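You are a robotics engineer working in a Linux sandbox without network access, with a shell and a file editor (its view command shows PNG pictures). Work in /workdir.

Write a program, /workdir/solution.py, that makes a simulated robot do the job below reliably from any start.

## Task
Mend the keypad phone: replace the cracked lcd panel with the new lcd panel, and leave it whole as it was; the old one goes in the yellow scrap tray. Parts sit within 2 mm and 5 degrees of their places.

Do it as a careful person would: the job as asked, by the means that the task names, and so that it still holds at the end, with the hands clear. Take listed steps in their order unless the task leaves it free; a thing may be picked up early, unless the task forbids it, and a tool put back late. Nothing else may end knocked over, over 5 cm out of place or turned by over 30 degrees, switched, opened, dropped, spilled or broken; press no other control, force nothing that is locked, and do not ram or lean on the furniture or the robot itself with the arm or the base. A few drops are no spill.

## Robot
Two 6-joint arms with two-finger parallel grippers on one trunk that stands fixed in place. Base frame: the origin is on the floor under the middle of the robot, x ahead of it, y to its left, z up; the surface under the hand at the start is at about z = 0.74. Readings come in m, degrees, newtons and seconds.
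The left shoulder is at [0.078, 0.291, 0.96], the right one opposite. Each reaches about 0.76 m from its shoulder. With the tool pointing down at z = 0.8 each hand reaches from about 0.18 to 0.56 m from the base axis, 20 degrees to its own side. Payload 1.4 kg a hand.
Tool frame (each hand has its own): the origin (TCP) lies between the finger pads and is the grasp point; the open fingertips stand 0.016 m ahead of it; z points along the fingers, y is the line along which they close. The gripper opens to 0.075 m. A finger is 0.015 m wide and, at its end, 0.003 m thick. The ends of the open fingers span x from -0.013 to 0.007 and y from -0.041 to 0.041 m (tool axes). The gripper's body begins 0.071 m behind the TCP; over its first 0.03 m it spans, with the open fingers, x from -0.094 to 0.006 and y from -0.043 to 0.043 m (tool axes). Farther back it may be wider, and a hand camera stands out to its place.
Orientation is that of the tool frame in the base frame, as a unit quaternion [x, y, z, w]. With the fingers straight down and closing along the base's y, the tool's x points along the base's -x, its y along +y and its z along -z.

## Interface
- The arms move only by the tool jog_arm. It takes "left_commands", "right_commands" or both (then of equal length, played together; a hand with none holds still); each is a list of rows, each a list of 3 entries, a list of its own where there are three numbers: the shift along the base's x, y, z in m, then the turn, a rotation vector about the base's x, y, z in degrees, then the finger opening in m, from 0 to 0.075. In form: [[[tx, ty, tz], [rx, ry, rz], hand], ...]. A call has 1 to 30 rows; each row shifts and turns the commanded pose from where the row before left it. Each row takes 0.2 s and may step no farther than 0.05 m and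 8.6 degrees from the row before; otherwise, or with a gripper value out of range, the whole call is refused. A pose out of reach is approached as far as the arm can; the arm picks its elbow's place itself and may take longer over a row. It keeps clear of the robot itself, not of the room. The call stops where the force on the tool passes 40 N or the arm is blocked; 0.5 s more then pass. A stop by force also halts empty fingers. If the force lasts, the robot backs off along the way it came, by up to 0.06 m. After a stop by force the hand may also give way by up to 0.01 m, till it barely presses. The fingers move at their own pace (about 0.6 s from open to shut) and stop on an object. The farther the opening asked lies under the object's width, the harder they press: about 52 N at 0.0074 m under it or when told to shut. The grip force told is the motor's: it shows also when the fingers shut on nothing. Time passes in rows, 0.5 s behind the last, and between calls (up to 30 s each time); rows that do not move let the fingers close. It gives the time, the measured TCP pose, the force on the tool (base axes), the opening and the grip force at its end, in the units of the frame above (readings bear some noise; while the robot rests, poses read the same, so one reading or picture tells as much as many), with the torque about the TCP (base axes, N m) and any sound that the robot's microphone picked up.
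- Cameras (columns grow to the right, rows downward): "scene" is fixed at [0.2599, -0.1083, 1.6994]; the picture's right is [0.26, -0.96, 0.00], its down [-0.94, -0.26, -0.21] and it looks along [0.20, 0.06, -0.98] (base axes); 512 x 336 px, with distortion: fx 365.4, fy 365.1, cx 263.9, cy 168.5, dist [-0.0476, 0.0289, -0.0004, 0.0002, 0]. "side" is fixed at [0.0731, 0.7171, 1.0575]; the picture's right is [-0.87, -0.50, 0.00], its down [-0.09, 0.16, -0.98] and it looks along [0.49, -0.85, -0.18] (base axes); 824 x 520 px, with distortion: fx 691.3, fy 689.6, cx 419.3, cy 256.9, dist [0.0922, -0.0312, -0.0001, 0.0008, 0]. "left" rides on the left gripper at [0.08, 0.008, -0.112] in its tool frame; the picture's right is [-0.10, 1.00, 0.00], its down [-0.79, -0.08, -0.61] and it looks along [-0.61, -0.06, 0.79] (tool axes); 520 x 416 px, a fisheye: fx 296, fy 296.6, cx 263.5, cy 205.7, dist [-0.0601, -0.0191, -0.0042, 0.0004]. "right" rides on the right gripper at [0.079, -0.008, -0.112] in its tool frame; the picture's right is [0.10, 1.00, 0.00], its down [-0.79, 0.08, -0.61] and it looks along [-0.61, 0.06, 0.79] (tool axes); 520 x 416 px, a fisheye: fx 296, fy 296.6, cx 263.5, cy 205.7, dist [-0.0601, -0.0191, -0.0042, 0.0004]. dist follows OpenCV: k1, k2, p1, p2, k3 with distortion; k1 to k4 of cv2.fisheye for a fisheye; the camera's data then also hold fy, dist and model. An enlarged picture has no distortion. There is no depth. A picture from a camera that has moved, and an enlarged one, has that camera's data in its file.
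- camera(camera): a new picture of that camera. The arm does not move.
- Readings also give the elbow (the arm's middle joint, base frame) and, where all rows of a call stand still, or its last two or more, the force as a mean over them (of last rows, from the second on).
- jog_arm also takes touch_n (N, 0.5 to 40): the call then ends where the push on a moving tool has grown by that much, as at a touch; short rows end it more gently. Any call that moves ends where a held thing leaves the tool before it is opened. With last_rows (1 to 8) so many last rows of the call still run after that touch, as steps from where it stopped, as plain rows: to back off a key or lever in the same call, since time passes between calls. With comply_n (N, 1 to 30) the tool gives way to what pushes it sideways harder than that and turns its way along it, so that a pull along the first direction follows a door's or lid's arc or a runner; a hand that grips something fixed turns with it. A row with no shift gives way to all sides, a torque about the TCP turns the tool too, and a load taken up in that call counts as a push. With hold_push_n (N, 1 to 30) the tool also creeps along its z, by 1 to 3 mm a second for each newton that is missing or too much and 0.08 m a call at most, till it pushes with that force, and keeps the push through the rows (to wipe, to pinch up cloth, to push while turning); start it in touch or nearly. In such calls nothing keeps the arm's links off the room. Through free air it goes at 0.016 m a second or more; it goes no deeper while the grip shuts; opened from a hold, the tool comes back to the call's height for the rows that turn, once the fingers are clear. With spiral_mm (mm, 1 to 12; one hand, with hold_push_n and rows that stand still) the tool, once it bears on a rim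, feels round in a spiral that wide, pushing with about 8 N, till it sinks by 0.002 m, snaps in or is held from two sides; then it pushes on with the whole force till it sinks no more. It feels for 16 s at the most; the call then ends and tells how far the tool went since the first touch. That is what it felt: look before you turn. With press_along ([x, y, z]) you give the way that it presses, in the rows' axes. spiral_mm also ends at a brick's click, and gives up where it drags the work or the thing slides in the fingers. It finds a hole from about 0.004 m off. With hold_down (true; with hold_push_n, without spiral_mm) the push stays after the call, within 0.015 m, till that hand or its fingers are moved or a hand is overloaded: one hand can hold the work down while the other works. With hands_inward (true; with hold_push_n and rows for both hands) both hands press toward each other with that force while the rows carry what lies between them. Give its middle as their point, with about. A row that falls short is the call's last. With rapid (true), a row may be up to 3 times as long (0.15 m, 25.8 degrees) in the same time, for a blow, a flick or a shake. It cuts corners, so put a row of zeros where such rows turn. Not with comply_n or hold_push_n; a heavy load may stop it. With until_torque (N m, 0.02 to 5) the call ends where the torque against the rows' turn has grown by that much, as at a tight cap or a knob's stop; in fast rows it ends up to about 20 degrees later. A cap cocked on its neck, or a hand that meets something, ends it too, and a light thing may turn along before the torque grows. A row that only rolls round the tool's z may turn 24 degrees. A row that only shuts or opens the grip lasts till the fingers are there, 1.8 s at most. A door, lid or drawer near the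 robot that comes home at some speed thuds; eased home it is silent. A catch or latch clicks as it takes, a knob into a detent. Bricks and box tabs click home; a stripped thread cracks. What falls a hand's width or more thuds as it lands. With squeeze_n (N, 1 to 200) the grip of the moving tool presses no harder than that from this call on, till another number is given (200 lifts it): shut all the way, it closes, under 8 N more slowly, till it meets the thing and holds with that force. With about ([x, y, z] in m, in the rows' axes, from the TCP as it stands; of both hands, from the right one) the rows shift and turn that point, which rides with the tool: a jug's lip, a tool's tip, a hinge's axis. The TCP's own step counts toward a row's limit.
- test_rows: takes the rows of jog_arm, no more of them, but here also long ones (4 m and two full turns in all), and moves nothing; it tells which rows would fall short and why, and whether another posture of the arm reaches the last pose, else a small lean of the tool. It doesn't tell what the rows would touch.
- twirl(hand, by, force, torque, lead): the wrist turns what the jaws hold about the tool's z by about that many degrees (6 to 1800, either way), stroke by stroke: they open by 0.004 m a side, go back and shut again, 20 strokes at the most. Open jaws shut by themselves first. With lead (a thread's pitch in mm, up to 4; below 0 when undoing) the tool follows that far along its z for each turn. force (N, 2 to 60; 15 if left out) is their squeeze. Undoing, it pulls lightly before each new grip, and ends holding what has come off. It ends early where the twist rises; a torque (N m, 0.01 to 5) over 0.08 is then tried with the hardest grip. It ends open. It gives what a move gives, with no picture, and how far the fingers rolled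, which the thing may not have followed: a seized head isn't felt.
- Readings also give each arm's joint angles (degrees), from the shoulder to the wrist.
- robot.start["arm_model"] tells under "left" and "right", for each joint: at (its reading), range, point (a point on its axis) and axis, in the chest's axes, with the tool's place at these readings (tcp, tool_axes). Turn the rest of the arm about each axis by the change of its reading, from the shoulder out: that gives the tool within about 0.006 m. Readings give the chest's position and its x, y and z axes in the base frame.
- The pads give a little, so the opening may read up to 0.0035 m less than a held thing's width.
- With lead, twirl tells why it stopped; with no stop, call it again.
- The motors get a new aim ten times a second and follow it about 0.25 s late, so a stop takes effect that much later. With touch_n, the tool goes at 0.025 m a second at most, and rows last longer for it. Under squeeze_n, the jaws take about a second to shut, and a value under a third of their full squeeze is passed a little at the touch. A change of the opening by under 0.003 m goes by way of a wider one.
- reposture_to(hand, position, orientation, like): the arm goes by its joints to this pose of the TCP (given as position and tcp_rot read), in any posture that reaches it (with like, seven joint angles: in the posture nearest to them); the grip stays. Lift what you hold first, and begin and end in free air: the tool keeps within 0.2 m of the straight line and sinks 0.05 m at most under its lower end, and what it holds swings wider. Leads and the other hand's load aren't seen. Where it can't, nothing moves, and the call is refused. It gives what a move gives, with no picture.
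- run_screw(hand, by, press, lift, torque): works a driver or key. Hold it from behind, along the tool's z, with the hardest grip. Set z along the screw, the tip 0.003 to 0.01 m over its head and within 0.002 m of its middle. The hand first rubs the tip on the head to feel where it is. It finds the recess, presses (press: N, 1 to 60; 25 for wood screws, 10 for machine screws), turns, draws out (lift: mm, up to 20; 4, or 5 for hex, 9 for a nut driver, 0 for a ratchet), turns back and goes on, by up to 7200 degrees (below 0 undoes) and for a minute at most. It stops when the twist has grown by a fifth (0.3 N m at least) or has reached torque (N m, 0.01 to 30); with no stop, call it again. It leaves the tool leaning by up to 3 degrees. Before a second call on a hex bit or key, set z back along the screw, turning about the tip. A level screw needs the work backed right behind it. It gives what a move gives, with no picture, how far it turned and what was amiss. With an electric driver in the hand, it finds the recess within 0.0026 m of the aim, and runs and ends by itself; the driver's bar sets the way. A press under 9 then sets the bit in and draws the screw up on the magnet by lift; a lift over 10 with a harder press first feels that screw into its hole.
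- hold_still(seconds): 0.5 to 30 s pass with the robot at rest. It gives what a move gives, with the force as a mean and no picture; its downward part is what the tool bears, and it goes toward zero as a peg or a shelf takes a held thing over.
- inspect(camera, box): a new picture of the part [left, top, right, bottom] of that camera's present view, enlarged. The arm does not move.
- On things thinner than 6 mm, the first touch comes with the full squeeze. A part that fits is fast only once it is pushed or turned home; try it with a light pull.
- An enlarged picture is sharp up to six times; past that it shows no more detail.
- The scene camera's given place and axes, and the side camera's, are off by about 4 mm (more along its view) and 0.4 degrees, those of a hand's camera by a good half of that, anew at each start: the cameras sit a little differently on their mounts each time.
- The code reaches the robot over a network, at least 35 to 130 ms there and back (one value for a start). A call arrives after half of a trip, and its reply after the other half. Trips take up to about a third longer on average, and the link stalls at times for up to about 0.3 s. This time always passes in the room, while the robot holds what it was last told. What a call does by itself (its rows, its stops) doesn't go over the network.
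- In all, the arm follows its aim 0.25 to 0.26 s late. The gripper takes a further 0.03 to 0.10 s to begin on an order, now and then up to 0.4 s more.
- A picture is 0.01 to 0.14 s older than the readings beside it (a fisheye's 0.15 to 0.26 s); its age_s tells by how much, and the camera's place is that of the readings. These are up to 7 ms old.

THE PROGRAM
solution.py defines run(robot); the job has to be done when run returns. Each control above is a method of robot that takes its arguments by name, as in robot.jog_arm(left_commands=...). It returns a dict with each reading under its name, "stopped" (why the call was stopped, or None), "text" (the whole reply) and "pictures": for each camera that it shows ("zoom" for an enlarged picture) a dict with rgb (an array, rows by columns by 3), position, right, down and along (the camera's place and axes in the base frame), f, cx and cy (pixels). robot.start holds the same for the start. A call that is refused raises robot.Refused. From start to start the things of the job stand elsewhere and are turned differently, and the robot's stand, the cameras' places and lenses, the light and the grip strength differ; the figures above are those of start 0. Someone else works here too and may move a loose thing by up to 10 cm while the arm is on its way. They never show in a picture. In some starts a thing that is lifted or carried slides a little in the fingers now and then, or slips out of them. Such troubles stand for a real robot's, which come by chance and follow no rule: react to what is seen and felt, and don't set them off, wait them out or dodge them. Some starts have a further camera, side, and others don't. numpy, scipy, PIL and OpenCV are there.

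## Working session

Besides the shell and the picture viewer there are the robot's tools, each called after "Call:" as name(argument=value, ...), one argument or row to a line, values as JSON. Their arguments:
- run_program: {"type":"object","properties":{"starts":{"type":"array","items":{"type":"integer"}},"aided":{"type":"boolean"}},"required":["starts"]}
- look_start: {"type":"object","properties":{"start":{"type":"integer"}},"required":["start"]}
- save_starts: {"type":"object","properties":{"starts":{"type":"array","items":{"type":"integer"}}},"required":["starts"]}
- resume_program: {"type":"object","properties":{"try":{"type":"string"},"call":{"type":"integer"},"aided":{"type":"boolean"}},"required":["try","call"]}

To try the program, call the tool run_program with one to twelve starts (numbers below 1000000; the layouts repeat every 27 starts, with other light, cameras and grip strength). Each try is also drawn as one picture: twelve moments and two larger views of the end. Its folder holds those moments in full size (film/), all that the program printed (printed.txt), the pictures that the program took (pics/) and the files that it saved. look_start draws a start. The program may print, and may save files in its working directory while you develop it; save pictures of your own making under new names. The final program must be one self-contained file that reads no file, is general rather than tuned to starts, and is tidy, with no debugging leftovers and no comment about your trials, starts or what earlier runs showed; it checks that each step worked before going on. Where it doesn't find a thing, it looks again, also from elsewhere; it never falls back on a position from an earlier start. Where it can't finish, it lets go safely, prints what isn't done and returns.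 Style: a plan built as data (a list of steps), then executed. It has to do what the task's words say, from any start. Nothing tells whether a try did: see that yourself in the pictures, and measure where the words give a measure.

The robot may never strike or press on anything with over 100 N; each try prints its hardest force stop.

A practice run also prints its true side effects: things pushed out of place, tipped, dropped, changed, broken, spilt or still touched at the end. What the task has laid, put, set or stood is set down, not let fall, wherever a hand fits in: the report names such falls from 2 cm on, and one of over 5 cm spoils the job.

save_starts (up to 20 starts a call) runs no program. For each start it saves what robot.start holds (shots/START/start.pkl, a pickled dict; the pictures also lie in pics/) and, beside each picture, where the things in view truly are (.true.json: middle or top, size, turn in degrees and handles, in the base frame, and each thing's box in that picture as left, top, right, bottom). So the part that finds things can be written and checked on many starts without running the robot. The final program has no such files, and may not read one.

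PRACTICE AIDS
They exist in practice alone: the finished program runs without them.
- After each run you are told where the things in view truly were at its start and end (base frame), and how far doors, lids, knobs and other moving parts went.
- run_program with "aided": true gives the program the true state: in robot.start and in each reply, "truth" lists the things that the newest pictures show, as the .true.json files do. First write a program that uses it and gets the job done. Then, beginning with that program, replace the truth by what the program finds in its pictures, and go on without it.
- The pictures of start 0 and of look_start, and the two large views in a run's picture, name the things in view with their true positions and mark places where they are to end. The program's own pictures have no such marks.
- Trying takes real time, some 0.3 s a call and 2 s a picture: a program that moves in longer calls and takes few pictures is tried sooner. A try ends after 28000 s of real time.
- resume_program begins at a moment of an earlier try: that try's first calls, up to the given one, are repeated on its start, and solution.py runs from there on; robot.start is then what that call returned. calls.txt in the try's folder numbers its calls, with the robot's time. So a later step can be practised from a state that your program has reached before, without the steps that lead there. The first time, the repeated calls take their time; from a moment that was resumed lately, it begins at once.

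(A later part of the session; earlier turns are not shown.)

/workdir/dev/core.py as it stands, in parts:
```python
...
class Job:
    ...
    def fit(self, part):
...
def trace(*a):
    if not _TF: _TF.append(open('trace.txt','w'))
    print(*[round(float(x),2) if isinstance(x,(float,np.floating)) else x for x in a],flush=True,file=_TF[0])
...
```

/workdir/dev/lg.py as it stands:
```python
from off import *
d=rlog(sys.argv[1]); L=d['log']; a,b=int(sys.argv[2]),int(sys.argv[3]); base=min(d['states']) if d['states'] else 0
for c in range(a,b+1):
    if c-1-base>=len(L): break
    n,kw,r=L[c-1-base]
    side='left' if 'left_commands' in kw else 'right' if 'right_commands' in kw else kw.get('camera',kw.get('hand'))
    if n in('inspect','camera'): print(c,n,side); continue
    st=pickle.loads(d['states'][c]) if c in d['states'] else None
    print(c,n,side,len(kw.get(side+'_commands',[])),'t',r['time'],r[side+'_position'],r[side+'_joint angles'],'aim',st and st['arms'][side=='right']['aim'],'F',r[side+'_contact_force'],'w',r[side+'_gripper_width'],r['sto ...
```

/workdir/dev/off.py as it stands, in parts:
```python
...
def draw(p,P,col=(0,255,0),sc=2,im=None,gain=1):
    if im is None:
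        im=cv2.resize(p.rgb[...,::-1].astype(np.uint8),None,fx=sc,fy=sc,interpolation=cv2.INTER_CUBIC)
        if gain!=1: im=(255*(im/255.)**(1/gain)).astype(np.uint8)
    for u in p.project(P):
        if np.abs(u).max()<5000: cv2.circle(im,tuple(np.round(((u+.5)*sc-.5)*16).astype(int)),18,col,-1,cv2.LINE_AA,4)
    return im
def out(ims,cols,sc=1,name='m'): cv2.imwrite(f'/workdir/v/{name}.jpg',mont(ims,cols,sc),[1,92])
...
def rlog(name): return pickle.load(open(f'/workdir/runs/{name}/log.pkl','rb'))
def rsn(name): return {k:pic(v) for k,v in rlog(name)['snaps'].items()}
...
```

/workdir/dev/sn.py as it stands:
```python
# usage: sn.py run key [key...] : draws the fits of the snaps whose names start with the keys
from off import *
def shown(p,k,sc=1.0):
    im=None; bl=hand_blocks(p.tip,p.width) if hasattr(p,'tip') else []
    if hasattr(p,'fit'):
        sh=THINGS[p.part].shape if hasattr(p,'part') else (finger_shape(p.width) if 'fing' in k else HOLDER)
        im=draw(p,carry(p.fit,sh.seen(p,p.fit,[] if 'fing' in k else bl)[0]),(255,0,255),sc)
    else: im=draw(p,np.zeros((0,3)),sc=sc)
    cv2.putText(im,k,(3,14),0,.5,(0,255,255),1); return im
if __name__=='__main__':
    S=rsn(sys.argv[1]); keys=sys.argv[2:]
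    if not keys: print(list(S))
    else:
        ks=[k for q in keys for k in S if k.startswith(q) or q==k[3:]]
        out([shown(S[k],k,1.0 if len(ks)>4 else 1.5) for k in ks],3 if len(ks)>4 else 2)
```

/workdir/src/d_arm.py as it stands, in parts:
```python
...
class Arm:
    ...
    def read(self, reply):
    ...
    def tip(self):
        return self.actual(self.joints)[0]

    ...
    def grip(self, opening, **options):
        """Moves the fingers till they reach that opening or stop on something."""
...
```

View /workdir/runs/057_start41/film.png

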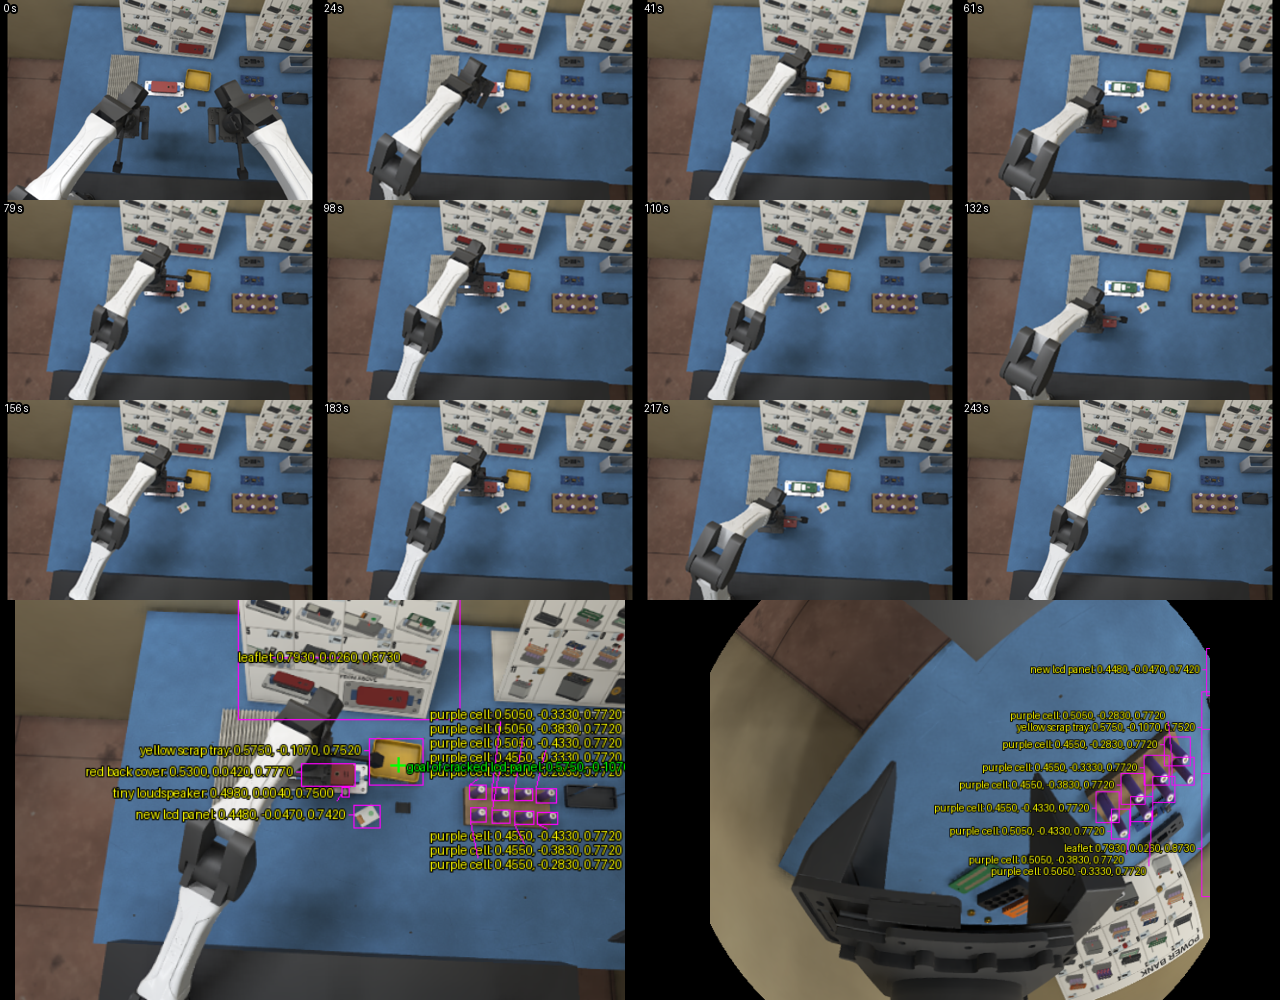

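```bash
cd /workdir/dev && python3 - <<'E'
from sn import *
S=rsn('057_start41')
ks=['027phone','031load','055phone','062phone','067phone','078phone','082load','107phone','126phone','131phone','143phone','148load','173phone','177phone','182phone']
ims=[]
for k in ks:
    im=draw(S[k],np.zeros((0,3)),sc=1.0); im=cv2.resize(im,(480,int(480*im.shape[0]/im.shape[1]))); cv2.putText(im,k,(3,14),0,.5,(0,255,255),1); ims.append(im)
out(ims,4)
E
```

```text
(no output)
```

View /workdir/v/m.jpg

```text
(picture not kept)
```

```bash
cd /workdir/dev && python3 lg.py 057_start41 26 38 | cut -c1-260; python3 - <<'E'
from sn import *
d=rlog('057_start41'); L=d['log']
for c in (30,32):
    n,kw,r=L[c-1]; print(c,n); P=np.cumsum([row[0] for row in kw['left_commands']],0)*1000; print(P.round(1).tolist())
S=rsn('057_start41')
for k in ('027see','031load','033load','082load','148load'): print(k,S[k].tip[:3,3],S[k].fit[:3,3])
E
```

```text
26 jog_arm left 2 t 38.9 [0.5289, 0.0389, 0.7849] [25.3, 72.1, 0.0, 35.1, 74.0, 91.5, 113.4] aim [ 25.23  72.27  34.86  74.07  91.48 113.28] F [-2.4, 0.8, 1.4] w 0.0751  []
27 inspect left
28 jog_arm left 1 t 41.5 [0.529, 0.0389, 0.785] [25.3, 72.1, 0.0, 34.9, 74.1, 91.6, 113.4] aim [ 25.23  72.27  34.86  74.07  91.48 113.28] F [-4.1, 1.9, 0.0] w 0.0477  []
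29 jog_arm left 1 t 42.3 [0.529, 0.0389, 0.785] [25.3, 72.1, 0.0, 34.9, 74.2, 91.6, 113.4] aim [ 25.23  72.27  34.86  74.07  91.48 113.28] F [-4.8, 1.4, 0.2] w 0.0477  []
30 jog_arm left 9 t 44.6 [0.5295, 0.0383, 0.7992] [25.3, 72.7, 0.0, 30.6, 78.0, 91.6, 113.4] aim [ 25.27  72.04  30.73  78.44  91.53 113.34] F [1.7, -0.8, -0.6] w 0.0477  [('heard', 'pop')]
31 inspect left
32 jog_arm left 24 t 50.4 [0.3835, 0.1162, 0.7754] [23.7, 31.8, 0.0, 113.8, 32.6, 90.9, 111.4] aim [ 23.61  31.67 113.06  32.72  91.45 111.74] F [-0.9, 0.4, -0.6] w 0.0477  []
33 inspect left
34 jog_arm left 2 t 51.8 [0.3816, 0.119, 0.764] [23.7, 33.7, 0.0, 113.8, 32.1, 91.5, 112.1] aim [ 23.64  33.26 113.55  32.31  91.29 112.00] F [0.8, -0.4, -0.4] w 0.0477  []
35 jog_arm left 8 t 54.0 [0.3773, 0.1207, 0.7562] [23.7, 35.1, 0.0, 113.7, 32.2, 91.5, 112.0] aim [ 23.66  37.21 113.48  32.23  91.38 112.08] F [-2.7, 0.5, 5.6] w 0.0477  []
36 jog_arm left 2 t 54.9 [0.3777, 0.1207, 0.7565] [23.7, 35.1, 0.0, 113.6, 32.2, 91.4, 112.0] aim [ 23.67  35.95 113.38  32.32  91.37 111.99] F [-0.5, -0.7, 2.0] w 0.0477  []
37 jog_arm left 1 t 56.2 [0.3771, 0.1201, 0.7564] [23.8, 35.1, 0.0, 113.6, 32.3, 91.5, 112.1] aim [ 23.67  35.95 113.38  32.32  91.37 111.99] F [-1.8, 0.7, 1.0] w 0.0578  []
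38 jog_arm left 9 t 58.6 [0.3779, 0.1205, 0.7861] [23.7, 30.6, 0.0, 112.3, 37.8, 91.5, 112.0] aim [ 23.78  30.76 111.94  38.23  91.37 112.07] F [-0.6, 0.5, -0.9] w 0.0578  []
30 jog_arm
[[2.4, -1.3, 6.7], [2.4, -1.3, 10.1], [2.9, -1.5, 15.3], [3.3, -1.8, 20.5], [3.7, -1.9, 25.7], [4.1, -2.1, 30.9], [4.3, -2.2, 36.2], [4.3, -2.2, 36.2], [0.0, -0.2, 20.2]]
32 jog_arm
[[0.7, -0.6, -3.1], [0.6, -0.6, 0.9], [1.9, 4.6, 7.0], [-2.5, 7.6, 7.0], [-7.7, 11.1, 7.1], [-14.2, 15.1, 7.2], [-21.7, 19.6, 7.2], [-30.5, 24.5, 7.2], [-40.4, 30.0, 7.2], [-51.3, 35.8, 7.2], [-63.3, 42.1, 6.9], [-69.7, 45.4, 6.8], [-76.4, 48.7, 6.7], [-82.9, 52.1, -4.2], [-90.1, 55.6, -15.1], [-97.5, 59.3, -15.7], [-105.1, 63.0, -16.3], [-113.0, 66.8, -16.4], [-121.1, 70.7, -16.6], [-129.4, 74.6, -16.8], [-137.9, 78.7, -17.0], [-141.2, 80.1, -26.3], [-141.2, 80.1, -26.3], [-139.2, 77.0, -25.2]]
027see [537.54  46.81 769.39] [537.63  47.56 767.01]
031load [538.25  46.24 783.73] [538.18  46.85 781.60]
033load [391.59 122.40 760.40] [391.63 122.98 758.24]
082load [536.07  47.47 782.72] [535.96  48.09 780.74]
148load [535.86  48.48 785.15] [535.71  48.63 783.05]
```

```bash
cd /workdir && sed 's/  */ /g; s/\[ /[/g' runs/057_start46/trace.txt | cut -c1-200 | grep -av "sync\|search\|outline" | head -70
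```

```text
===== find the phone, the scrap tray and the new panel n 0
fingers left 0.97 [2.89 1.37 -5.38 -0.02 -0.13 0.02]
fingers right 0.97 [-1.64 0.48 -0.38 -0.11 -0.09 0.08]
===== end n 17
===== take off the back n 17
direct 2.0 left (270, 0)
PICK back left (270, 0) n 17
 see back 0.89 95 moved [0.27 -0.01 -0.47 -0.09 0.52 -0.05] at [520.89 52.91 766.53] tilt 0.53 seat [0.27 -0.01 -0.47 -0.09 0.52 -0.05]
 see back 0.9 96 moved [-0.10 0.05 -0.07 0.04 -0.32 0.02] at [520.79 52.97 766.46] tilt 0.21 seat [0.17 0.04 -0.54 -0.05 0.20 -0.04]
 lined [0.82 -1.25 -0.03 0.09 0.78 0.08] n 27
 see back 0.91 97 moved [-0.09 0.07 -0.24 -0.07 -0.04 0.02] at [520.70 53.03 766.22] tilt 0.2 seat [0.08 0.11 -0.78 -0.12 0.17 -0.02]
 grip 47.7 n 30 [-0.72 -2.06 -1.89 -0.49 0.09 -0.37]
 [call 31] None pop, pop
 load back 0.79 82 w 47.7 moved [-0.08 0.92 -1.93 0.09 0.27 0.09] held [0.04 1.49 3.71 0.64 -0.08 0.20]
SET DOWN back [370.00 134.00 740.00] n 34
 load back 0.82 85 w 47.7 moved [-0.04 -0.01 0.03 0.02 0.06 -0.02] held [0.07 1.50 3.68 0.62 -0.14 0.23]
 [call 40] None snap
 land 6.3 6.3 z 741.5 ahead [0.01 2.25 -0.03 0.08 0.00 -0.01] lag 1.88 push 0.74 F [-2.5, 1.3, 4.0]
 see back 0.93 100 moved [0.59 0.10 -1.30 -0.15 0.18 -0.08] at [369.49 134.29 738.70] tilt 0.23 seat 
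===== end n 44
===== snap the back on n 44
direct 2.0 left (270, 0)
PICK back left (270, 0) n 44
 see back 0.88 95 moved [0.11 -0.34 0.18 -0.10 -0.04 0.01] at [369.60 133.96 738.88] tilt 0.28 seat 
 see back 0.89 94 moved [-0.65 -0.63 -0.15 0.09 0.14 -0.19] at [368.95 133.32 738.73] tilt 0.32 seat 
 lined [-0.83 0.20 0.58 0.51 1.00 -0.17] n 53
 see back 0.89 94 moved [-0.39 -0.08 0.24 0.01 0.09 -0.11] at [368.57 133.25 738.96] tilt 0.4 seat 
 grip 47.7 n 56 [-0.80 0.33 -0.41 -0.93 -0.45 -0.05]
 load back 0.8 84 w 47.7 moved [0.03 0.01 -0.11 -0.03 0.05 0.16] held [-0.01 -0.76 3.46 1.02 0.37 -0.23]
FIT back n 58
 load back 0.8 84 w 47.7 moved [0.01 0.06 -0.08 0.06 0.13 -0.02] held [-0.02 -0.82 3.54 0.96 0.24 -0.21]
 seat [0.50 1.84 20.18 0.13 0.22 0.09]
 [call 66] None snap
 lined [1.91 -0.98 -5.27 -0.11 0.11 0.10] n 68
 seat [0.08 0.06 -0.40 -0.00 -0.44 0.05]
 [call 70] None pop
 [call 74] None snap
 [call 76] None pop, pop
 lined [0.43 0.11 -0.82 -0.15 0.08 0.10] n 76
 seat [0.46 -0.11 5.07 0.03 -0.50 -0.03]
 land 3 3 z 772.89 ahead [-0.03 2.53 -0.22 -0.24 0.01 0.00] lag 1.65 push 0.73 F [-6.7, 3.3, 0.8]
 [call 79] None snap
 see back 0.9 96 moved [0.06 0.05 -0.38 0.24 0.48 -0.15] at [520.68 52.98 766.62] tilt 0.54 seat [0.06 0.05 -0.38 0.24 0.48 -0.15]
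 home? [-0.08 0.12 -0.41 0.21 0.12 0.06 -0.09 -0.00 -0.82 0.21 -0.01 -0.34]
===== end n 82
===== take off the back n 82
direct 2.0 left (270, 0)
PICK back left (270, 0) n 82
 see back 0.85 91 moved [-0.15 0.25 0.34 0.93 0.83 0.05] at [520.53 53.24 766.96] tilt 1.76 seat [-0.09 0.31 -0.04 1.18 1.31 -0.09]
 see back 0.92 98 moved [0.16 -0.25 -0.58 -1.32 -1.32 -0.12] at [520.69 52.98 766.37] tilt 0.14 seat [0.07 0.05 -0.63 -0.14 -0.01 -0.21]
 lined [0.09 0.05 -0.59 0.74 0.44 -0.21] n 101
 see back 0.88 93 moved [0.06 0.04 -0.07 0.04 0.36 0.03] at [520.75 53.02 766.30] tilt 0.37 seat [0.13 0.09 -0.70 -0.10 0.35 -0.18]
 lined [-0.47 2.07 3.14 -0.53 -0.19 0.17] n 112
 see back 0.92 98 moved [0.01 -0.05 0.13 0.01 -0.16 -0.03] at [520.76 52.97 766.43] tilt 0.21 seat [0.14 0.04 -0.57 -0.09 0.19 -0.21]
 lined [-0.09 0.91 1.25 -0.21 -0.13 0.03] n 123
 see back 0.91 97 moved [0.01 0.02 -0.02 -0.04 -0.03 0.00] at [520.77 52.98 766.41] tilt 0.21 seat [0.16 0.05 -0.59 -0.13 0.16 -0.21]
 grip 47.7 n 126 [-0.67 0.42 -5.25 0.25 -0.03 0.05]
 [call 127] None pop
 load back 0.88 81 w 47.7 moved [-0.11 0.52 -3.73 0.01 -0.23 0.11] held [0.04 -0.03 7.30 -0.13 -0.04 -0.03]
SET DOWN back [370.00 134.00 740.00] n 128
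 load back 0.87 80 w 47.7 moved [0.01 0.07 -0.16 0.09 -0.05 0.03] held [0.04 -0.10 7.46 -0.23 0.01 -0.05]
 land 10.24 10.24 z 739.59 ahead [-0.09 1.24 0.02 0.02 0.00 0.02] lag 1.88 push 0.74 F [-1.8, 0.0, 1.3]
 land 10.24 14.24 z 739.19 ahead [-0.18 1.85 -0.02 0.11 -0.01 -0.07] lag 1.88 push 0.74 F [-2.2, 1.2, 3.0]
 land 10.24 18.24 z 738.46 ahead [-0.20 2.34 0.06 0.07 -0.01 -0.08] lag 1.88 push 0.74 F [-2.5, 2.5, 6.9]
 see back 0.89 95 moved [1.25 -0.33 -8.13 -0.05 0.12 -0.12] at [366.16 135.41 731.87] tilt 0.13 seat 
===== end n 139
===== snap the back on n 139
direct 2.0 left (270, 0)
PICK back left (270, 0) n 139
 see back 0.89 95 moved [0.10 -0.80 -0.03 -0.01 -0.01 -0.05] at [366.25 134.61 731.84] tilt 0.13 seat 
```

```bash
cd /workdir/dev && python3 lg.py 057_start46 100 128 | cut -c1-230; python3 lg.py 057_start46 24 32 | cut -c1-230;  grep -a "^1[012][0-9] " ../runs/057_start46/trace2.txt | sed 's/  */ /g; s/\[ /[/g' | cut -c1-200 | tail -32
```

```text
100 jog_arm left 2 t 135.6 [0.5289, 0.0362, 0.7898] [24.0, 69.1, 0.0, 40.7, 69.7, 86.8, 112.2] aim [ 23.88  68.50  40.66  69.89  86.82 112.15] F [3.9, -1.7, 0.4] w 0.0748  []
101 jog_arm left 2 t 136.6 [0.5288, 0.0384, 0.7893] [23.9, 69.1, 0.0, 40.7, 70.0, 86.9, 112.1] aim [ 23.81  68.51  40.57  70.01  86.80 112.03] F [2.6, -0.4, -0.5] w 0.0748  []
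102 inspect left
103 jog_arm left 2 t 138.1 [0.527, 0.0424, 0.7855] [23.9, 69.1, 0.0, 41.4, 70.1, 87.9, 112.4] aim [ 23.78  68.54  40.56  70.32  87.63 112.40] F [4.6, -1.4, -0.5] w 0.0748  []
104 jog_arm left 2 t 139.1 [0.5305, 0.0418, 0.7887] [23.6, 69.1, 0.0, 40.8, 70.1, 87.4, 112.4] aim [ 23.66  68.52  40.54  70.22  87.23 112.37] F [5.5, -1.4, 0.6] w 0.0748  []
105 jog_arm left 2 t 140.1 [0.5277, 0.0423, 0.7872] [23.7, 69.1, 0.0, 41.2, 70.2, 87.6, 112.4] aim [ 23.78  68.53  40.44  70.32  87.46 112.38] F [3.4, -2.1, -0.1] w 0.0748  []
106 jog_arm left 2 t 141.2 [0.5306, 0.0395, 0.7881] [23.6, 69.1, 0.0, 41.1, 69.4, 86.7, 112.0] aim [ 23.53  68.47  40.73  69.84  86.68 112.01] F [3.9, -2.0, 0.4] w 0.0748  []
107 jog_arm left 2 t 142.2 [0.5262, 0.0418, 0.7832] [23.6, 69.1, 0.0, 42.1, 69.4, 86.7, 112.1] aim [ 23.49  68.53  40.63  70.00  86.68 111.94] F [5.4, -3.0, -1.5] w 0.0748  []
108 jog_arm left 2 t 143.2 [0.5326, 0.0388, 0.8005] [23.7, 66.6, 0.0, 43.4, 68.0, 87.0, 112.2] aim [ 23.52  67.95  41.45  69.50  86.92 112.08] F [0.4, 0.7, 0.7] w 0.0748  []
109 jog_arm left 2 t 144.2 [0.5279, 0.0417, 0.7921] [23.6, 67.2, 0.0, 43.8, 68.5, 87.2, 112.3] aim [ 23.63  67.31  42.72  68.76  87.17 112.28] F [-2.4, 1.4, 0.0] w 0.0748  []
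110 jog_arm left 2 t 145.2 [0.5301, 0.0411, 0.7917] [23.5, 67.2, 0.0, 44.1, 67.7, 86.9, 112.3] aim [ 23.50  66.88  44.02  67.74  86.90 112.30] F [-2.8, 2.1, 0.3] w 0.0748  []
111 jog_arm left 2 t 146.2 [0.5303, 0.0409, 0.7912] [23.6, 67.2, 0.0, 44.2, 67.5, 86.9, 112.3] aim [ 23.48  66.84  44.22  67.54  86.86 112.27] F [-0.5, 0.2, -0.2] w 0.0748  []
112 jog_arm left 2 t 147.3 [0.5307, 0.0412, 0.7915] [23.5, 67.2, 0.0, 44.1, 67.5, 86.9, 112.4] aim [ 23.51  66.84  44.34  67.46  86.88 112.34] F [-3.0, 0.7, 0.1] w 0.0748  []
113 inspect left
114 jog_arm left 2 t 148.8 [0.5343, 0.0391, 0.7966] [23.5, 67.2, 0.0, 43.0, 67.7, 86.9, 112.1] aim [ 23.56  66.85  44.47  67.36  86.88 112.28] F [-4.6, 2.2, 0.7] w 0.0748  []
115 jog_arm left 2 t 149.8 [0.5321, 0.0403, 0.793] [23.6, 67.2, 0.0, 43.7, 67.6, 87.1, 112.3] aim [ 23.61  66.86  44.00  67.46  87.00 112.34] F [-0.5, 0.9, -0.6] w 0.0748  []
116 jog_arm left 2 t 150.8 [0.5305, 0.0411, 0.79] [23.6, 67.3, 0.0, 44.2, 67.4, 87.1, 112.3] aim [ 23.67  66.87  44.61  67.30  87.06 112.45] F [-0.2, -0.9, -0.8] w 0.0748  []
117 jog_arm left 2 t 152.0 [0.5245, 0.0433, 0.7844] [23.5, 67.3, 0.0, 45.4, 67.5, 86.8, 112.3] aim [ 23.62  66.96  44.60  67.34  86.82 112.39] F [0.1, -0.4, -0.3] w 0.0748  []
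118 jog_arm left 2 t 153.1 [0.5254, 0.0417, 0.7827] [23.6, 67.3, 0.0, 45.9, 66.5, 86.8, 112.2] aim [ 23.61  66.97  44.47  67.30  86.77 112.34] F [4.2, -1.9, 0.0] w 0.0748  []
119 jog_arm left 2 t 154.1 [0.5269, 0.0415, 0.7869] [23.6, 67.3, 0.0, 45.0, 67.3, 86.8, 112.2] aim [ 23.58  66.94  44.45  67.34  86.76 112.30] F [1.1, -1.1, 1.0] w 0.0748  []
120 jog_arm left 2 t 155.1 [0.5295, 0.0406, 0.7895] [23.6, 67.3, 0.0, 44.5, 67.2, 86.9, 112.4] aim [ 23.60  66.93  44.36  67.37  86.86 112.40] F [0.8, -1.3, 0.0] w 0.0748  []
121 jog_arm left 2 t 156.1 [0.5268, 0.0419, 0.7888] [23.8, 67.2, 0.0, 44.5, 67.9, 87.6, 112.5] aim [ 23.82  66.90  44.21  67.65  87.50 112.67] F [0.8, 0.1, -0.5] w 0.0748  []
122 jog_arm left 2 t 157.1 [0.5297, 0.0402, 0.7905] [23.9, 67.2, 0.0, 44.3, 67.5, 87.7, 112.9] aim [ 23.88  66.86  44.24  67.57  87.63 112.79] F [-3.7, 1.8, -0.5] w 0.0748  []
123 jog_arm left 2 t 158.3 [0.5293, 0.0411, 0.7895] [23.6, 67.2, 0.0, 44.6, 67.3, 86.9, 112.3] aim [ 23.65  66.81  44.66  67.20  86.99 112.45] F [-2.9, 2.7, -0.6] w 0.0748  []
124 inspect left
125 jog_arm left 1 t 160.9 [0.5283, 0.0401, 0.7935] [23.6, 67.2, 0.0, 43.7, 68.4, 86.7, 112.2] aim [ 23.65  66.81  44.66  67.20  86.99 112.45] F [0.3, 0.2, 0.2] w 0.0475  []
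126 jog_arm left 1 t 161.7 [0.5284, 0.0402, 0.7935] [23.6, 67.2, 0.0, 43.7, 68.4, 86.7, 112.2] aim [ 23.65  66.81  44.66  67.20  86.99 112.45] F [1.0, -0.8, 0.1] w 0.0477  []
127 jog_arm left 9 t 164.2 [0.5245, 0.0424, 0.807] [23.6, 66.6, 0.0, 41.8, 72.0, 86.6, 112.2] aim [ 23.60  66.18  40.62  72.20  86.66 112.19] F [0.8, -0.9, -0.4] w 0.0477  [('heard', 'pop')]
128 inspect left
24 jog_arm left 2 t 38.6 [0.5288, 0.0413, 0.7945] [23.5, 67.2, 0.0, 43.4, 68.8, 86.7, 112.3] aim [ 23.42  67.40  43.58  68.68  86.61 112.35] F [-5.6, 2.5, 0.3] w 0.0747  []
25 inspect left
26 jog_arm left 2 t 40.0 [0.5259, 0.0418, 0.7881] [23.6, 67.3, 0.0, 44.6, 67.9, 86.9, 112.4] aim [ 23.61  67.36  44.64  67.71  86.91 112.56] F [1.3, -0.4, 0.2] w 0.0747  []
27 jog_arm left 2 t 41.0 [0.5261, 0.0417, 0.7871] [23.9, 67.3, 0.0, 44.7, 67.8, 87.6, 112.8] aim [ 23.80  67.44  44.67  67.58  87.43 112.84] F [-3.5, 0.9, -0.5] w 0.0747  []
28 inspect left
29 jog_arm left 1 t 43.9 [0.5281, 0.0414, 0.7895] [23.8, 67.3, 0.0, 44.2, 68.0, 87.5, 112.8] aim [ 23.80  67.44  44.67  67.58  87.43 112.84] F [0.7, 0.0, 0.3] w 0.0477  []
30 jog_arm left 1 t 44.7 [0.5281, 0.0414, 0.7895] [23.8, 67.3, 0.0, 44.2, 68.0, 87.5, 112.8] aim [ 23.80  67.44  44.67  67.58  87.43 112.84] F [0.6, -0.7, 0.5] w 0.0477  []
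31 jog_arm left 9 t 47.1 [0.5269, 0.0424, 0.801] [23.7, 67.5, 0.0, 41.3, 71.5, 87.5, 112.8] aim [ 23.73  66.52  41.49  71.56  87.40 112.85] F [5.2, -1.3, -0.6] w 0.0477  [('heard', 'pop, pop')]
32 jog_arm left 6 t 48.9 [0.5239, 0.0436, 0.7986] [23.7, 67.3, 0.0, 42.1, 71.5, 87.5, 112.8] aim [ 23.73  66.32  41.53  71.59  87.40 112.85] F [-2.8, 0.9, -2.2] w 0.0477  []
107 pulse [0.30 -2.99 -5.09 1.20 0.36 -0.19] [0.00 -0.59 0.00 -0.24 0.27 0.06]
108 done [0.11 -2.57 1.29 -1.36 0.27 0.11] [0.83 3.58 1.32 1.58 1.28 1.09] [-0.05 -0.46 -0.70 0.48 -0.07 -0.10]
108 pulse [-2.99 4.22 12.03 -1.33 -0.43 -0.19] [0.00 1.29 0.00 0.27 0.26 0.19]
109 done [-0.03 0.67 0.40 0.46 0.18 0.10] [0.83 3.76 1.32 1.47 1.32 1.13] [-0.05 -0.37 -0.70 0.42 -0.04 -0.08]
109 pulse [0.29 -0.98 3.84 0.01 0.34 -0.05] [-0.09 0.00 0.91 -1.18 -0.22 0.06]
110 done [-0.12 -0.04 0.28 -0.80 -0.28 -0.00] [0.82 3.76 1.52 1.66 1.29 1.20] [-0.04 -0.37 -0.59 0.31 -0.03 -0.04]
110 pulse [-0.45 1.31 3.33 -0.39 -0.14 0.06] [0.00 0.00 0.72 -0.47 0.00 0.00]
111 done [0.03 0.01 0.10 -0.20 0.02 -0.01] [0.82 3.76 1.75 1.81 1.29 1.20] [-0.04 -0.37 -0.47 0.23 -0.03 -0.04]
111 pulse [-0.78 1.51 2.84 -0.48 -0.16 0.03] [0.00 0.00 0.61 -0.27 0.00 0.07]
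112 done [-0.05 0.01 -0.08 0.02 -0.00 0.10] [0.82 3.76 1.98 2.00 1.29 1.19] [-0.04 -0.37 -0.35 0.13 -0.03 -0.05]
113 pulse [-0.02 2.47 3.24 -0.41 -0.22 0.20] [0.10 0.00 0.69 -0.28 0.00 -0.07]
114 done [0.03 0.01 -1.10 0.20 -0.03 -0.29] [0.86 3.76 2.21 2.24 1.29 1.04] [-0.02 -0.37 -0.22 0.00 -0.03 0.03]
114 pulse [-2.18 6.28 8.32 -1.23 -0.60 -0.13] [0.13 0.00 1.70 -0.36 0.22 0.29]
115 done [0.06 0.01 0.68 -0.13 0.24 0.21] [0.88 3.76 2.41 2.30 1.23 1.04] [-0.01 -0.37 -0.12 -0.03 -0.06 0.03]
115 pulse [-0.81 3.86 4.82 -0.80 -0.15 0.02] [0.08 0.00 1.02 -0.25 0.00 0.10]
116 done [-0.01 0.08 0.50 -0.19 -0.01 -0.00] [0.97 3.76 2.60 2.33 1.23 1.14] [0.04 -0.37 -0.01 -0.05 -0.06 0.08]
116 pulse [-0.01 2.14 1.80 -0.44 -0.01 0.03] [0.00 0.00 0.40 0.00 -0.23 0.00]
117 done [-0.06 0.01 1.22 0.12 -0.30 0.01] [0.97 3.76 2.34 2.33 1.18 1.14] [0.04 -0.37 -0.15 -0.05 -0.03 0.08]
117 pulse [2.30 -4.20 -3.79 0.92 0.25 0.10] [0.05 0.00 -0.81 -0.16 0.00 -0.06]
118 done [0.11 -0.03 0.50 -0.97 -0.01 -0.12] [0.92 3.76 2.57 2.07 1.18 1.10] [0.01 -0.37 -0.28 0.09 -0.03 0.11]
118 pulse [0.60 -3.09 -5.59 0.46 0.04 -0.13] [-0.07 0.00 -1.23 0.73 0.00 0.00]
119 done [-0.04 -0.01 -0.93 0.76 0.02 -0.00] [0.95 3.76 2.68 2.05 1.18 1.10] [-0.00 -0.37 -0.33 0.08 -0.03 0.11]
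119 pulse [0.36 -1.61 -1.37 0.29 -0.02 -0.10] [0.00 0.00 -0.30 0.00 0.08 0.11]
120 done [0.01 -0.03 -0.49 -0.06 0.08 0.21] [0.95 3.76 2.61 2.05 1.18 1.03] [-0.00 -0.37 -0.29 0.08 -0.03 0.07]
120 pulse [-0.60 1.23 1.13 -0.27 -0.18 0.10] [0.21 0.00 0.00 0.34 0.64 0.20]
121 done [0.21 -0.04 0.03 0.70 0.70 0.10] [0.95 3.76 2.61 1.85 1.15 1.09] [0.00 -0.37 -0.29 -0.03 -0.05 0.10]
121 pulse [0.99 -1.59 0.65 0.09 0.74 -0.01] [0.06 0.00 0.00 -0.34 0.10 0.19]
122 done [0.09 -0.05 -0.25 -0.43 0.12 0.38] [0.93 3.76 2.61 1.80 1.13 0.97] [-0.01 -0.37 -0.22 0.00 -0.06 0.04]
122 pulse [-0.76 1.54 2.31 -0.64 0.55 0.28] [-0.25 0.00 0.59 -0.30 -0.65 -0.46]
123 done [-0.33 0.03 0.30 -0.22 -0.80 -0.58] [0.87 3.76 2.72 1.85 1.04 0.90] [0.02 -0.37 -0.16 -0.02 -0.01 0.08]
127 go [0.06 -0.22 -1.00 0.13 0.07 0.00] [-0.00 -1.00 -1.00 1.00 -0.00 0.00] [-0.02 -0.18 -0.17 0.07 -0.01 -0.02] [0.44 1.83 0.56 1.27 0.76 0.66]
129 go [-0.16 0.47 0.14 -0.10 -0.10 -0.13] [-1.00 -0.31 1.00 -1.00 1.00 -1.00] [-0.02 -0.23 -0.37 0.09 -0.01 -0.02] [0.44 1.88 0.76 1.30 0.76 0.66]
```

```bash
cd /workdir && diff v/src_055/f_parts.py src/f_parts.py; diff v/src_055/g_job.py src/g_job.py; diff v/src_055/c_shapes.py src/c_shapes.py; diff v/src_055/d_arm.py src/d_arm.py;  diff v/src_055/b_vision.py src/b_vision.py; diff v/src_055/e_bench.py src/e_bench.py
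```

```text
57,61c57,60
< COVER = Part("cover", (48, 114, 5.55), [("dark pale", (3, 3), (0, -19)), ("red", (24, 57), MIDDLE), ("bench dark", (40, 73), MIDDLE)], COVER_SHAPE,
<              seat=shift(z=34), in_phone=Hold(1.4, 27, False), loose=Hold(0, 14, True), grips=OVER_PHONE,
<              loose_grips=ANY_WAY + OFF_CENTRE, lead=shift(z=2.5), pushes=wiggle(4, 2.5, 1) + PRESS)
< HOUSING = replace(COVER, name="rear housing", size=(48, 114, 11.2), shape=HOUSING_SHAPE, seat=shift(z=27), in_phone=Hold(1.7, 27, False),
<                   riders=(("battery", BATTERY),), pattern=[("white", (16, 22), (0, 22)), ("grey", (24, 57), MIDDLE), ("bench", (40, 73), MIDDLE)])
---
> # The back is the rear housing with the battery in it and the red cover on it.
> BACK = Part("back", (48, 114, 12.55), [("dark pale", (3, 3), (0, -19)), ("red", (24, 57), MIDDLE), ("bench dark", (40, 73), MIDDLE)], BACK_SHAPE,
>             seat=shift(z=27), in_phone=Hold(2.3, 27, False), loose=Hold(3, 18, False), grips=OVER_PHONE,
>             loose_grips=ANY_WAY + OFF_CENTRE, lead=shift(z=2.5), pushes=wiggle(4, 2.5, 1) + PRESS)
80c79
< PARTS = (*PANELS, BOARD, HOUSING, COVER)
---
> PARTS = (*PANELS, BOARD, BACK)
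7c7
< WHOLE_PHONE = HOLDER + COVER.shape.at(COVER.seat)
---
> WHOLE_PHONE = HOLDER + BACK.shape.at(BACK.seat)
107a108,111
>         def clearance(tip):
>             sight = tip[:3, 3] + (0, 0, 190) - self.scene.pose[:3, 3]
>             return np.linalg.norm(self.scene.pose[:3, 3] + sight * (BENCH_Z - self.scene.pose[2, 3]) / sight[2] - GRID.mean((0, 1)))
> 
109,110c113,115
<             side = np.sign(arm.shoulder[1])
<             arm.go(arm.raised(arm.tip, FREE_Z), pointing(arm.shoulder * (1, 1, 0) + (135, 160 * side, BENCH_Z + 200), 180 + 45 * side, 0), pace=40)
---
>             places = (pointing(arm.shoulder * (1, 1, 0) + turn((0, 0, swing)) @ (210, 0, BENCH_Z + 200), 180 + swing, 0)
>                       for swing in np.sign(arm.shoulder[1]) * np.array((50, 70, 90)))
>             arm.go(arm.raised(arm.tip, FREE_Z), best_of(places, clearance, 400), pace=40)
285c290
<             across = 80 + 72 * (BOARD, HOUSING, COVER).index(part)
---
>             across = 80 + 72 * (BOARD, BACK).index(part)
290c295,296
<     def in_tray(self, arm, grip):
---
>     def in_tray(self, arm, grip, most=12):
>         """Where to lay a panel in the tray; it is tipped, by up to most, where that spares the arm a stretch."""
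294c300
<         for lean in (0, 6, 12):
---
>         for lean in range(0, min(most, 54 + grip[1]) + 1, 6):
297c303
<             if arm.posture(goal @ grip_pose(grip, 30))[1] > 8:
---
>             if arm.posture(goal @ grip_pose(grip, 30))[1] > 8 - lean / 2:
367c373
<     def come_down(self, part, arm, in_part, hover, within):
---
>     def come_down(self, part, arm, in_part, hover, within, to_land):
375c381
<         arm.settle(arm.over(goal, hover), 2 * within)
---
>         arm.settle(arm.over(goal, hover) if to_land else shift(z=hover) @ goal, 2 * within)
411,412c417,418
<         hover = 2.4 if hold.snug else 5 if hold is part.in_phone else max(6, part.size[2] + 1)
<         if hold is not part.in_phone and edges[:, 2].min() > BENCH_Z + 4:
---
>         hover = 2.4 if hold.snug else 5 if hold is part.in_phone else max(6, part.size[2] + 1.5 - hold.height)
>         if hold.lands and hold is not part.in_phone and edges[:, 2].min() > BENCH_Z + 4:
419c425
<         self.come_down(part, arm, in_part, hover, within)
---
>         self.come_down(part, arm, in_part, hover, within, hold.lands)
619c625
<         for part in (COVER, HOUSING, BOARD, OLD_PANEL):
---
>         for part in (BACK, BOARD, OLD_PANEL):
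640c646
<             self.set_down(self.in_tray(arm, grip))
---
>             self.set_down(self.in_tray(arm, grip, 24))
694,695c700
<         ("take off the cover", Job.set_aside, COVER),
<         ("take off the rear housing", Job.set_aside, HOUSING),
---
>         ("take off the back", Job.set_aside, BACK),
700,701c705
<         ("snap the rear housing on", Job.snap_on, HOUSING),
<         ("snap the cover on", Job.snap_on, COVER),
---
>         ("snap the back on", Job.snap_on, BACK),
13,16c13,15
< COVER_SHAPE = Shape(rectangle((-24, 24), (-57, 57), 5.55, 7.3) + circle(0, -18.78, 5.55, 4.7, 16)
<                     + rectangle((-7, 7), (-42.9, -32.65), 5.55, pitch=1.8, sides="ns", slack=1)
<                     + rectangle((-17, 17), (-56.5, 0), 5.55, sides="s", slack=1), [((-24, -57, 0), (24, 57, 5.4))])
< BATTERY = rectangle((-17.05, 17.05), (-1.9, 46.2), 11, pitch=3, slack=1)
---
> BACK_SHAPE = Shape(rectangle((-24, 24), (-57, 57), 12.55, 7.3) + circle(0, -18.78, 12.55, 4.7, 16)
>                    + rectangle((-7, 7), (-42.9, -32.65), 12.55, pitch=1.8, sides="ns", slack=1)
>                    + rectangle((-17, 17), (-56.5, 0), 12.55, sides="s", slack=1), [((-24, -57, 0), (24, 57, 12.4))])
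19,21d17
< HOUSING_SHAPE = Shape(rectangle((-24, 24), (-57, 57), 7.2, 7.3) + rectangle((-21.7, 21.7), (-55, -7.4), 11.2, 5.2, sides="nwe")
<                       + circle(0, -18.95, 11.2, 2.96) + BATTERY + rectangle((-18.7, 18.7), (46.3, 55.3), 10.1, pitch=3, sides="n"),
<                       [((-23.8, -56.8, 0), (23.8, 56.8, 7)), ((-21.5, -54.8, 6), (21.5, -7.7, 10.9)), ((-16.8, -8, 6), (16.8, 54, 10))])
8c8
< SHOULDER, WRIST, ROLL = np.eye(6)[[1, 3, 5]]
---
> SHOULDER, ELBOW, WRIST, ROLL = np.eye(6)[[1, 2, 3, 5]]
14a15
> FULL_STRETCH = 22  # the elbow's reading
73a75,76
>             if step[2] < (left := FULL_STRETCH - joints[2]):  # the other joints do what they can
>                 step = ELBOW * left + np.linalg.solve(slopes.T @ slopes + np.diag(0.02 + 1e6 * ELBOW), slopes.T @ (error - slopes[:, 2] * left))
75d77
<             joints[2] = max(joints[2], 12)
```

```bash
cd /workdir && python3 - <<'E'
import glob,re
num=lambda s:[float(x) for x in re.findall(r'-?\d+\.?\d*',s)]
for f in sorted(glob.glob('runs/05[3-7]*/trace.txt')+glob.glob('runs/04[5-8]*/trace.txt')):
    L=open(f,errors='ignore').read().split('\n')
    for i,l in enumerate(L):
        if l.startswith('===== take off the cover') or l.startswith('===== take off the back') or l.startswith('===== lift off'):
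            lined=grip=None;pop=''
            for m in L[i+1:i+60]:
                if m.startswith('  lined'): lined=num(m)[:6]
                if m.startswith('  see'): seat=num(m.split('seat')[1])
                if m.startswith('  grip'): grip=num(m)
                if 'pop' in m: pop=m.split('None')[1]
                if m.startswith('  load'):
                    print(f[5:16],l[6:24],'seen z %.2f'%seat[2],'lined',lined and lined[1:3],'grip',grip[2:5],'held',num(m.split('held')[1])[2],'moved',num(m.split('moved')[1])[2],pop); break
E
```

```text
045_start31 take off the cover seen z -0.72 lined [0.29, 0.0] grip [0.43, 0.01, 0.24] held 1.19 moved -0.03  pop
047_start27 take off the cover seen z 0.33 lined [0.74, -0.17] grip [-0.32, -0.22, 0.34] held 1.03 moved 0.03  pop
047_start28 take off the cover seen z -0.20 lined [-0.19, -0.53] grip [0.06, -1.11, 0.57] held 1.68 moved 0.11  pop
047_start29 take off the cover seen z 0.19 lined [0.01, 0.28] grip [-0.16, -0.67, -0.25] held 1.6 moved 0.05  pop
047_start30 take off the cover seen z -0.41 lined [-1.04, -0.66] grip [0.15, 0.28, 0.86] held 0.55 moved -0.01  pop
047_start31 take off the cover seen z -0.78 lined [-0.88, -0.31] grip [0.03, 0.79, -1.68] held 2.72 moved 0.35  pop
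047_start32 take off the cover seen z 1.41 lined [-0.19, -0.11] grip [0.14, 2.08, 0.04] held 1.44 moved -0.06  pop
047_start33 take off the cover seen z -0.32 lined [-0.59, -0.21] grip [-0.37, -0.2, 0.01] held 1.16 moved 0.23  pop
047_start34 take off the cover seen z -0.35 lined [0.81, 0.33] grip [-0.38, -1.83, -0.39] held 2.44 moved 0.31  pop
048_start11 take off the cover seen z 0.24 lined [0.5, 0.5] grip [-0.19, -1.11, -0.33] held 3.42 moved -0.2  pop
048_start14 take off the cover seen z 0.20 lined [0.0, -0.02] grip [-0.05, -0.91, -0.12] held 2.4 moved -0.47  pop
048_start16 take off the cover seen z 0.09 lined [0.72, -0.04] grip [-0.18, -0.71, 0.04] held 2.89 moved -0.1  pop
048_start19 take off the cover seen z -0.36 lined [0.75, -0.17] grip [0.01, 1.01, -0.01] held 1.22 moved 0.04  pop
048_start23 take off the cover seen z 0.03 lined [-0.32, -0.78] grip [0.24, -0.18, 0.68] held 0.76 moved -0.22  pop
048_start8/ take off the cover seen z -0.02 lined [0.15, 0.48] grip [0.14, 0.9, -0.43] held 2.36 moved 0.41  pop
054_start39 take off the cover seen z -0.27 lined [-0.24, 0.66] grip [0.21, 0.46, -0.77] held 2.05 moved 0.12  pop
055_start40 take off the cover seen z 0.18 lined [0.86, -0.42] grip [0.28, -0.46, -0.09] held 1.33 moved 0.03  pop
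055_start41 take off the cover seen z -0.39 lined [-0.12, -0.46] grip [0.47, -1.07, 1.7] held -0.01 moved 0.32  pop
055_start42 take off the cover seen z -0.41 lined [-0.98, 0.3] grip [-0.16, -1.18, -0.4] held 2.01 moved -0.1  pop
055_start43 take off the cover seen z 0.12 lined [1.23, -0.77] grip [0.06, 0.78, -1.25] held 3.89 moved -1.92  pop
055_start44 take off the cover seen z -0.11 lined [-0.04, 0.54] grip [-0.33, -0.95, -0.88] held 2.7 moved -0.08  pop
055_start45 take off the cover seen z 0.07 lined [-0.96, 0.4] grip [0.31, -0.01, -0.14] held 1.97 moved 0.1  pop
055_start46 take off the cover seen z -0.56 lined [-0.78, -0.55] grip [0.15, -0.41, 0.13] held 1.19 moved -0.1  pop
055_start47 take off the cover seen z -0.50 lined [0.49, -0.47] grip [0.47, 0.07, 0.19] held 0.89 moved 0.17  pop
055_start48 take off the cover seen z -0.49 lined [-0.29, 0.32] grip [-0.08, -0.37, -0.46] held 1.51 moved 0.32  pop
055_start49 take off the cover seen z -0.61 lined [0.38, -0.84] grip [-0.16, -0.04, 1.19] held 0.12 moved 0.16  pop
055_start50 take off the cover seen z 0.06 lined [-0.65, -0.16] grip [0.02, -1.44, 0.04] held 1.37 moved 0.02  pop
055_start51 take off the cover seen z -0.33 lined [0.57, 0.81] grip [0.0, -1.25, -1.1] held 2.31 moved 0.09  pop
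056_start46 take off the back  seen z -0.61 lined [-0.05, 0.48] grip [-0.53, 0.39, -0.35] held 3.45 moved -0.1  pop
056_start46 take off the back  seen z -0.64 lined [-0.41, 0.46] grip [0.41, -0.55, -0.52] held 5.49 moved -0.05  pop
056_start46 take off the back  seen z -0.59 lined [-1.07, -0.87] grip [-0.04, -0.11, -2.25] held 8.42 moved -2.53  pop
057_start41 take off the back  seen z 0.01 lined [0.15, 0.09] grip [0.08, 0.66, -0.31] held 2.13 moved 0.26  pop
057_start41 take off the back  seen z -0.33 lined [-0.68, -0.67] grip [0.21, 1.08, 0.08] held 1.98 moved 0.22  pop
057_start41 take off the back  seen z -0.60 lined [-0.89, -0.47] grip [0.2, 0.06, 0.59] held 2.1 moved 0.2  pop
057_start46 take off the back  seen z -0.78 lined [-1.25, -0.03] grip [-0.72, -2.06, -1.89] held 3.71 moved -1.93  pop, pop
057_start46 take off the back  seen z -0.59 lined [0.91, 1.25] grip [-0.67, 0.42, -5.25] held 7.3 moved -3.73  pop
057_start48 take off the back  seen z -0.38 lined [0.35, 0.22] grip [-0.48, 0.47, -0.38] held 2.42 moved 0.24  pop
057_start48 take off the back  seen z -0.77 lined [-1.04, 0.41] grip [0.16, -1.33, -0.56] held 2.61 moved 0.21  pop
057_start48 take off the back  seen z -0.41 lined [0.31, -0.09] grip [-0.19, -0.72, -0.35] held 2.93 moved -0.04  pop
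057_start49 take off the back  seen z -0.96 lined [-1.03, 0.53] grip [0.44, -0.39, -1.14] held 3.14 moved -0.18  pop
057_start49 take off the back  seen z 0.00 lined [-0.39, 0.59] grip [0.2, 0.12, -0.11] held 2.2 moved 0.49  pop
057_start49 take off the back  seen z -0.60 lined [0.37, 0.65] grip [0.23, -0.55, -0.4] held 2.6 moved 0.16  pop
```

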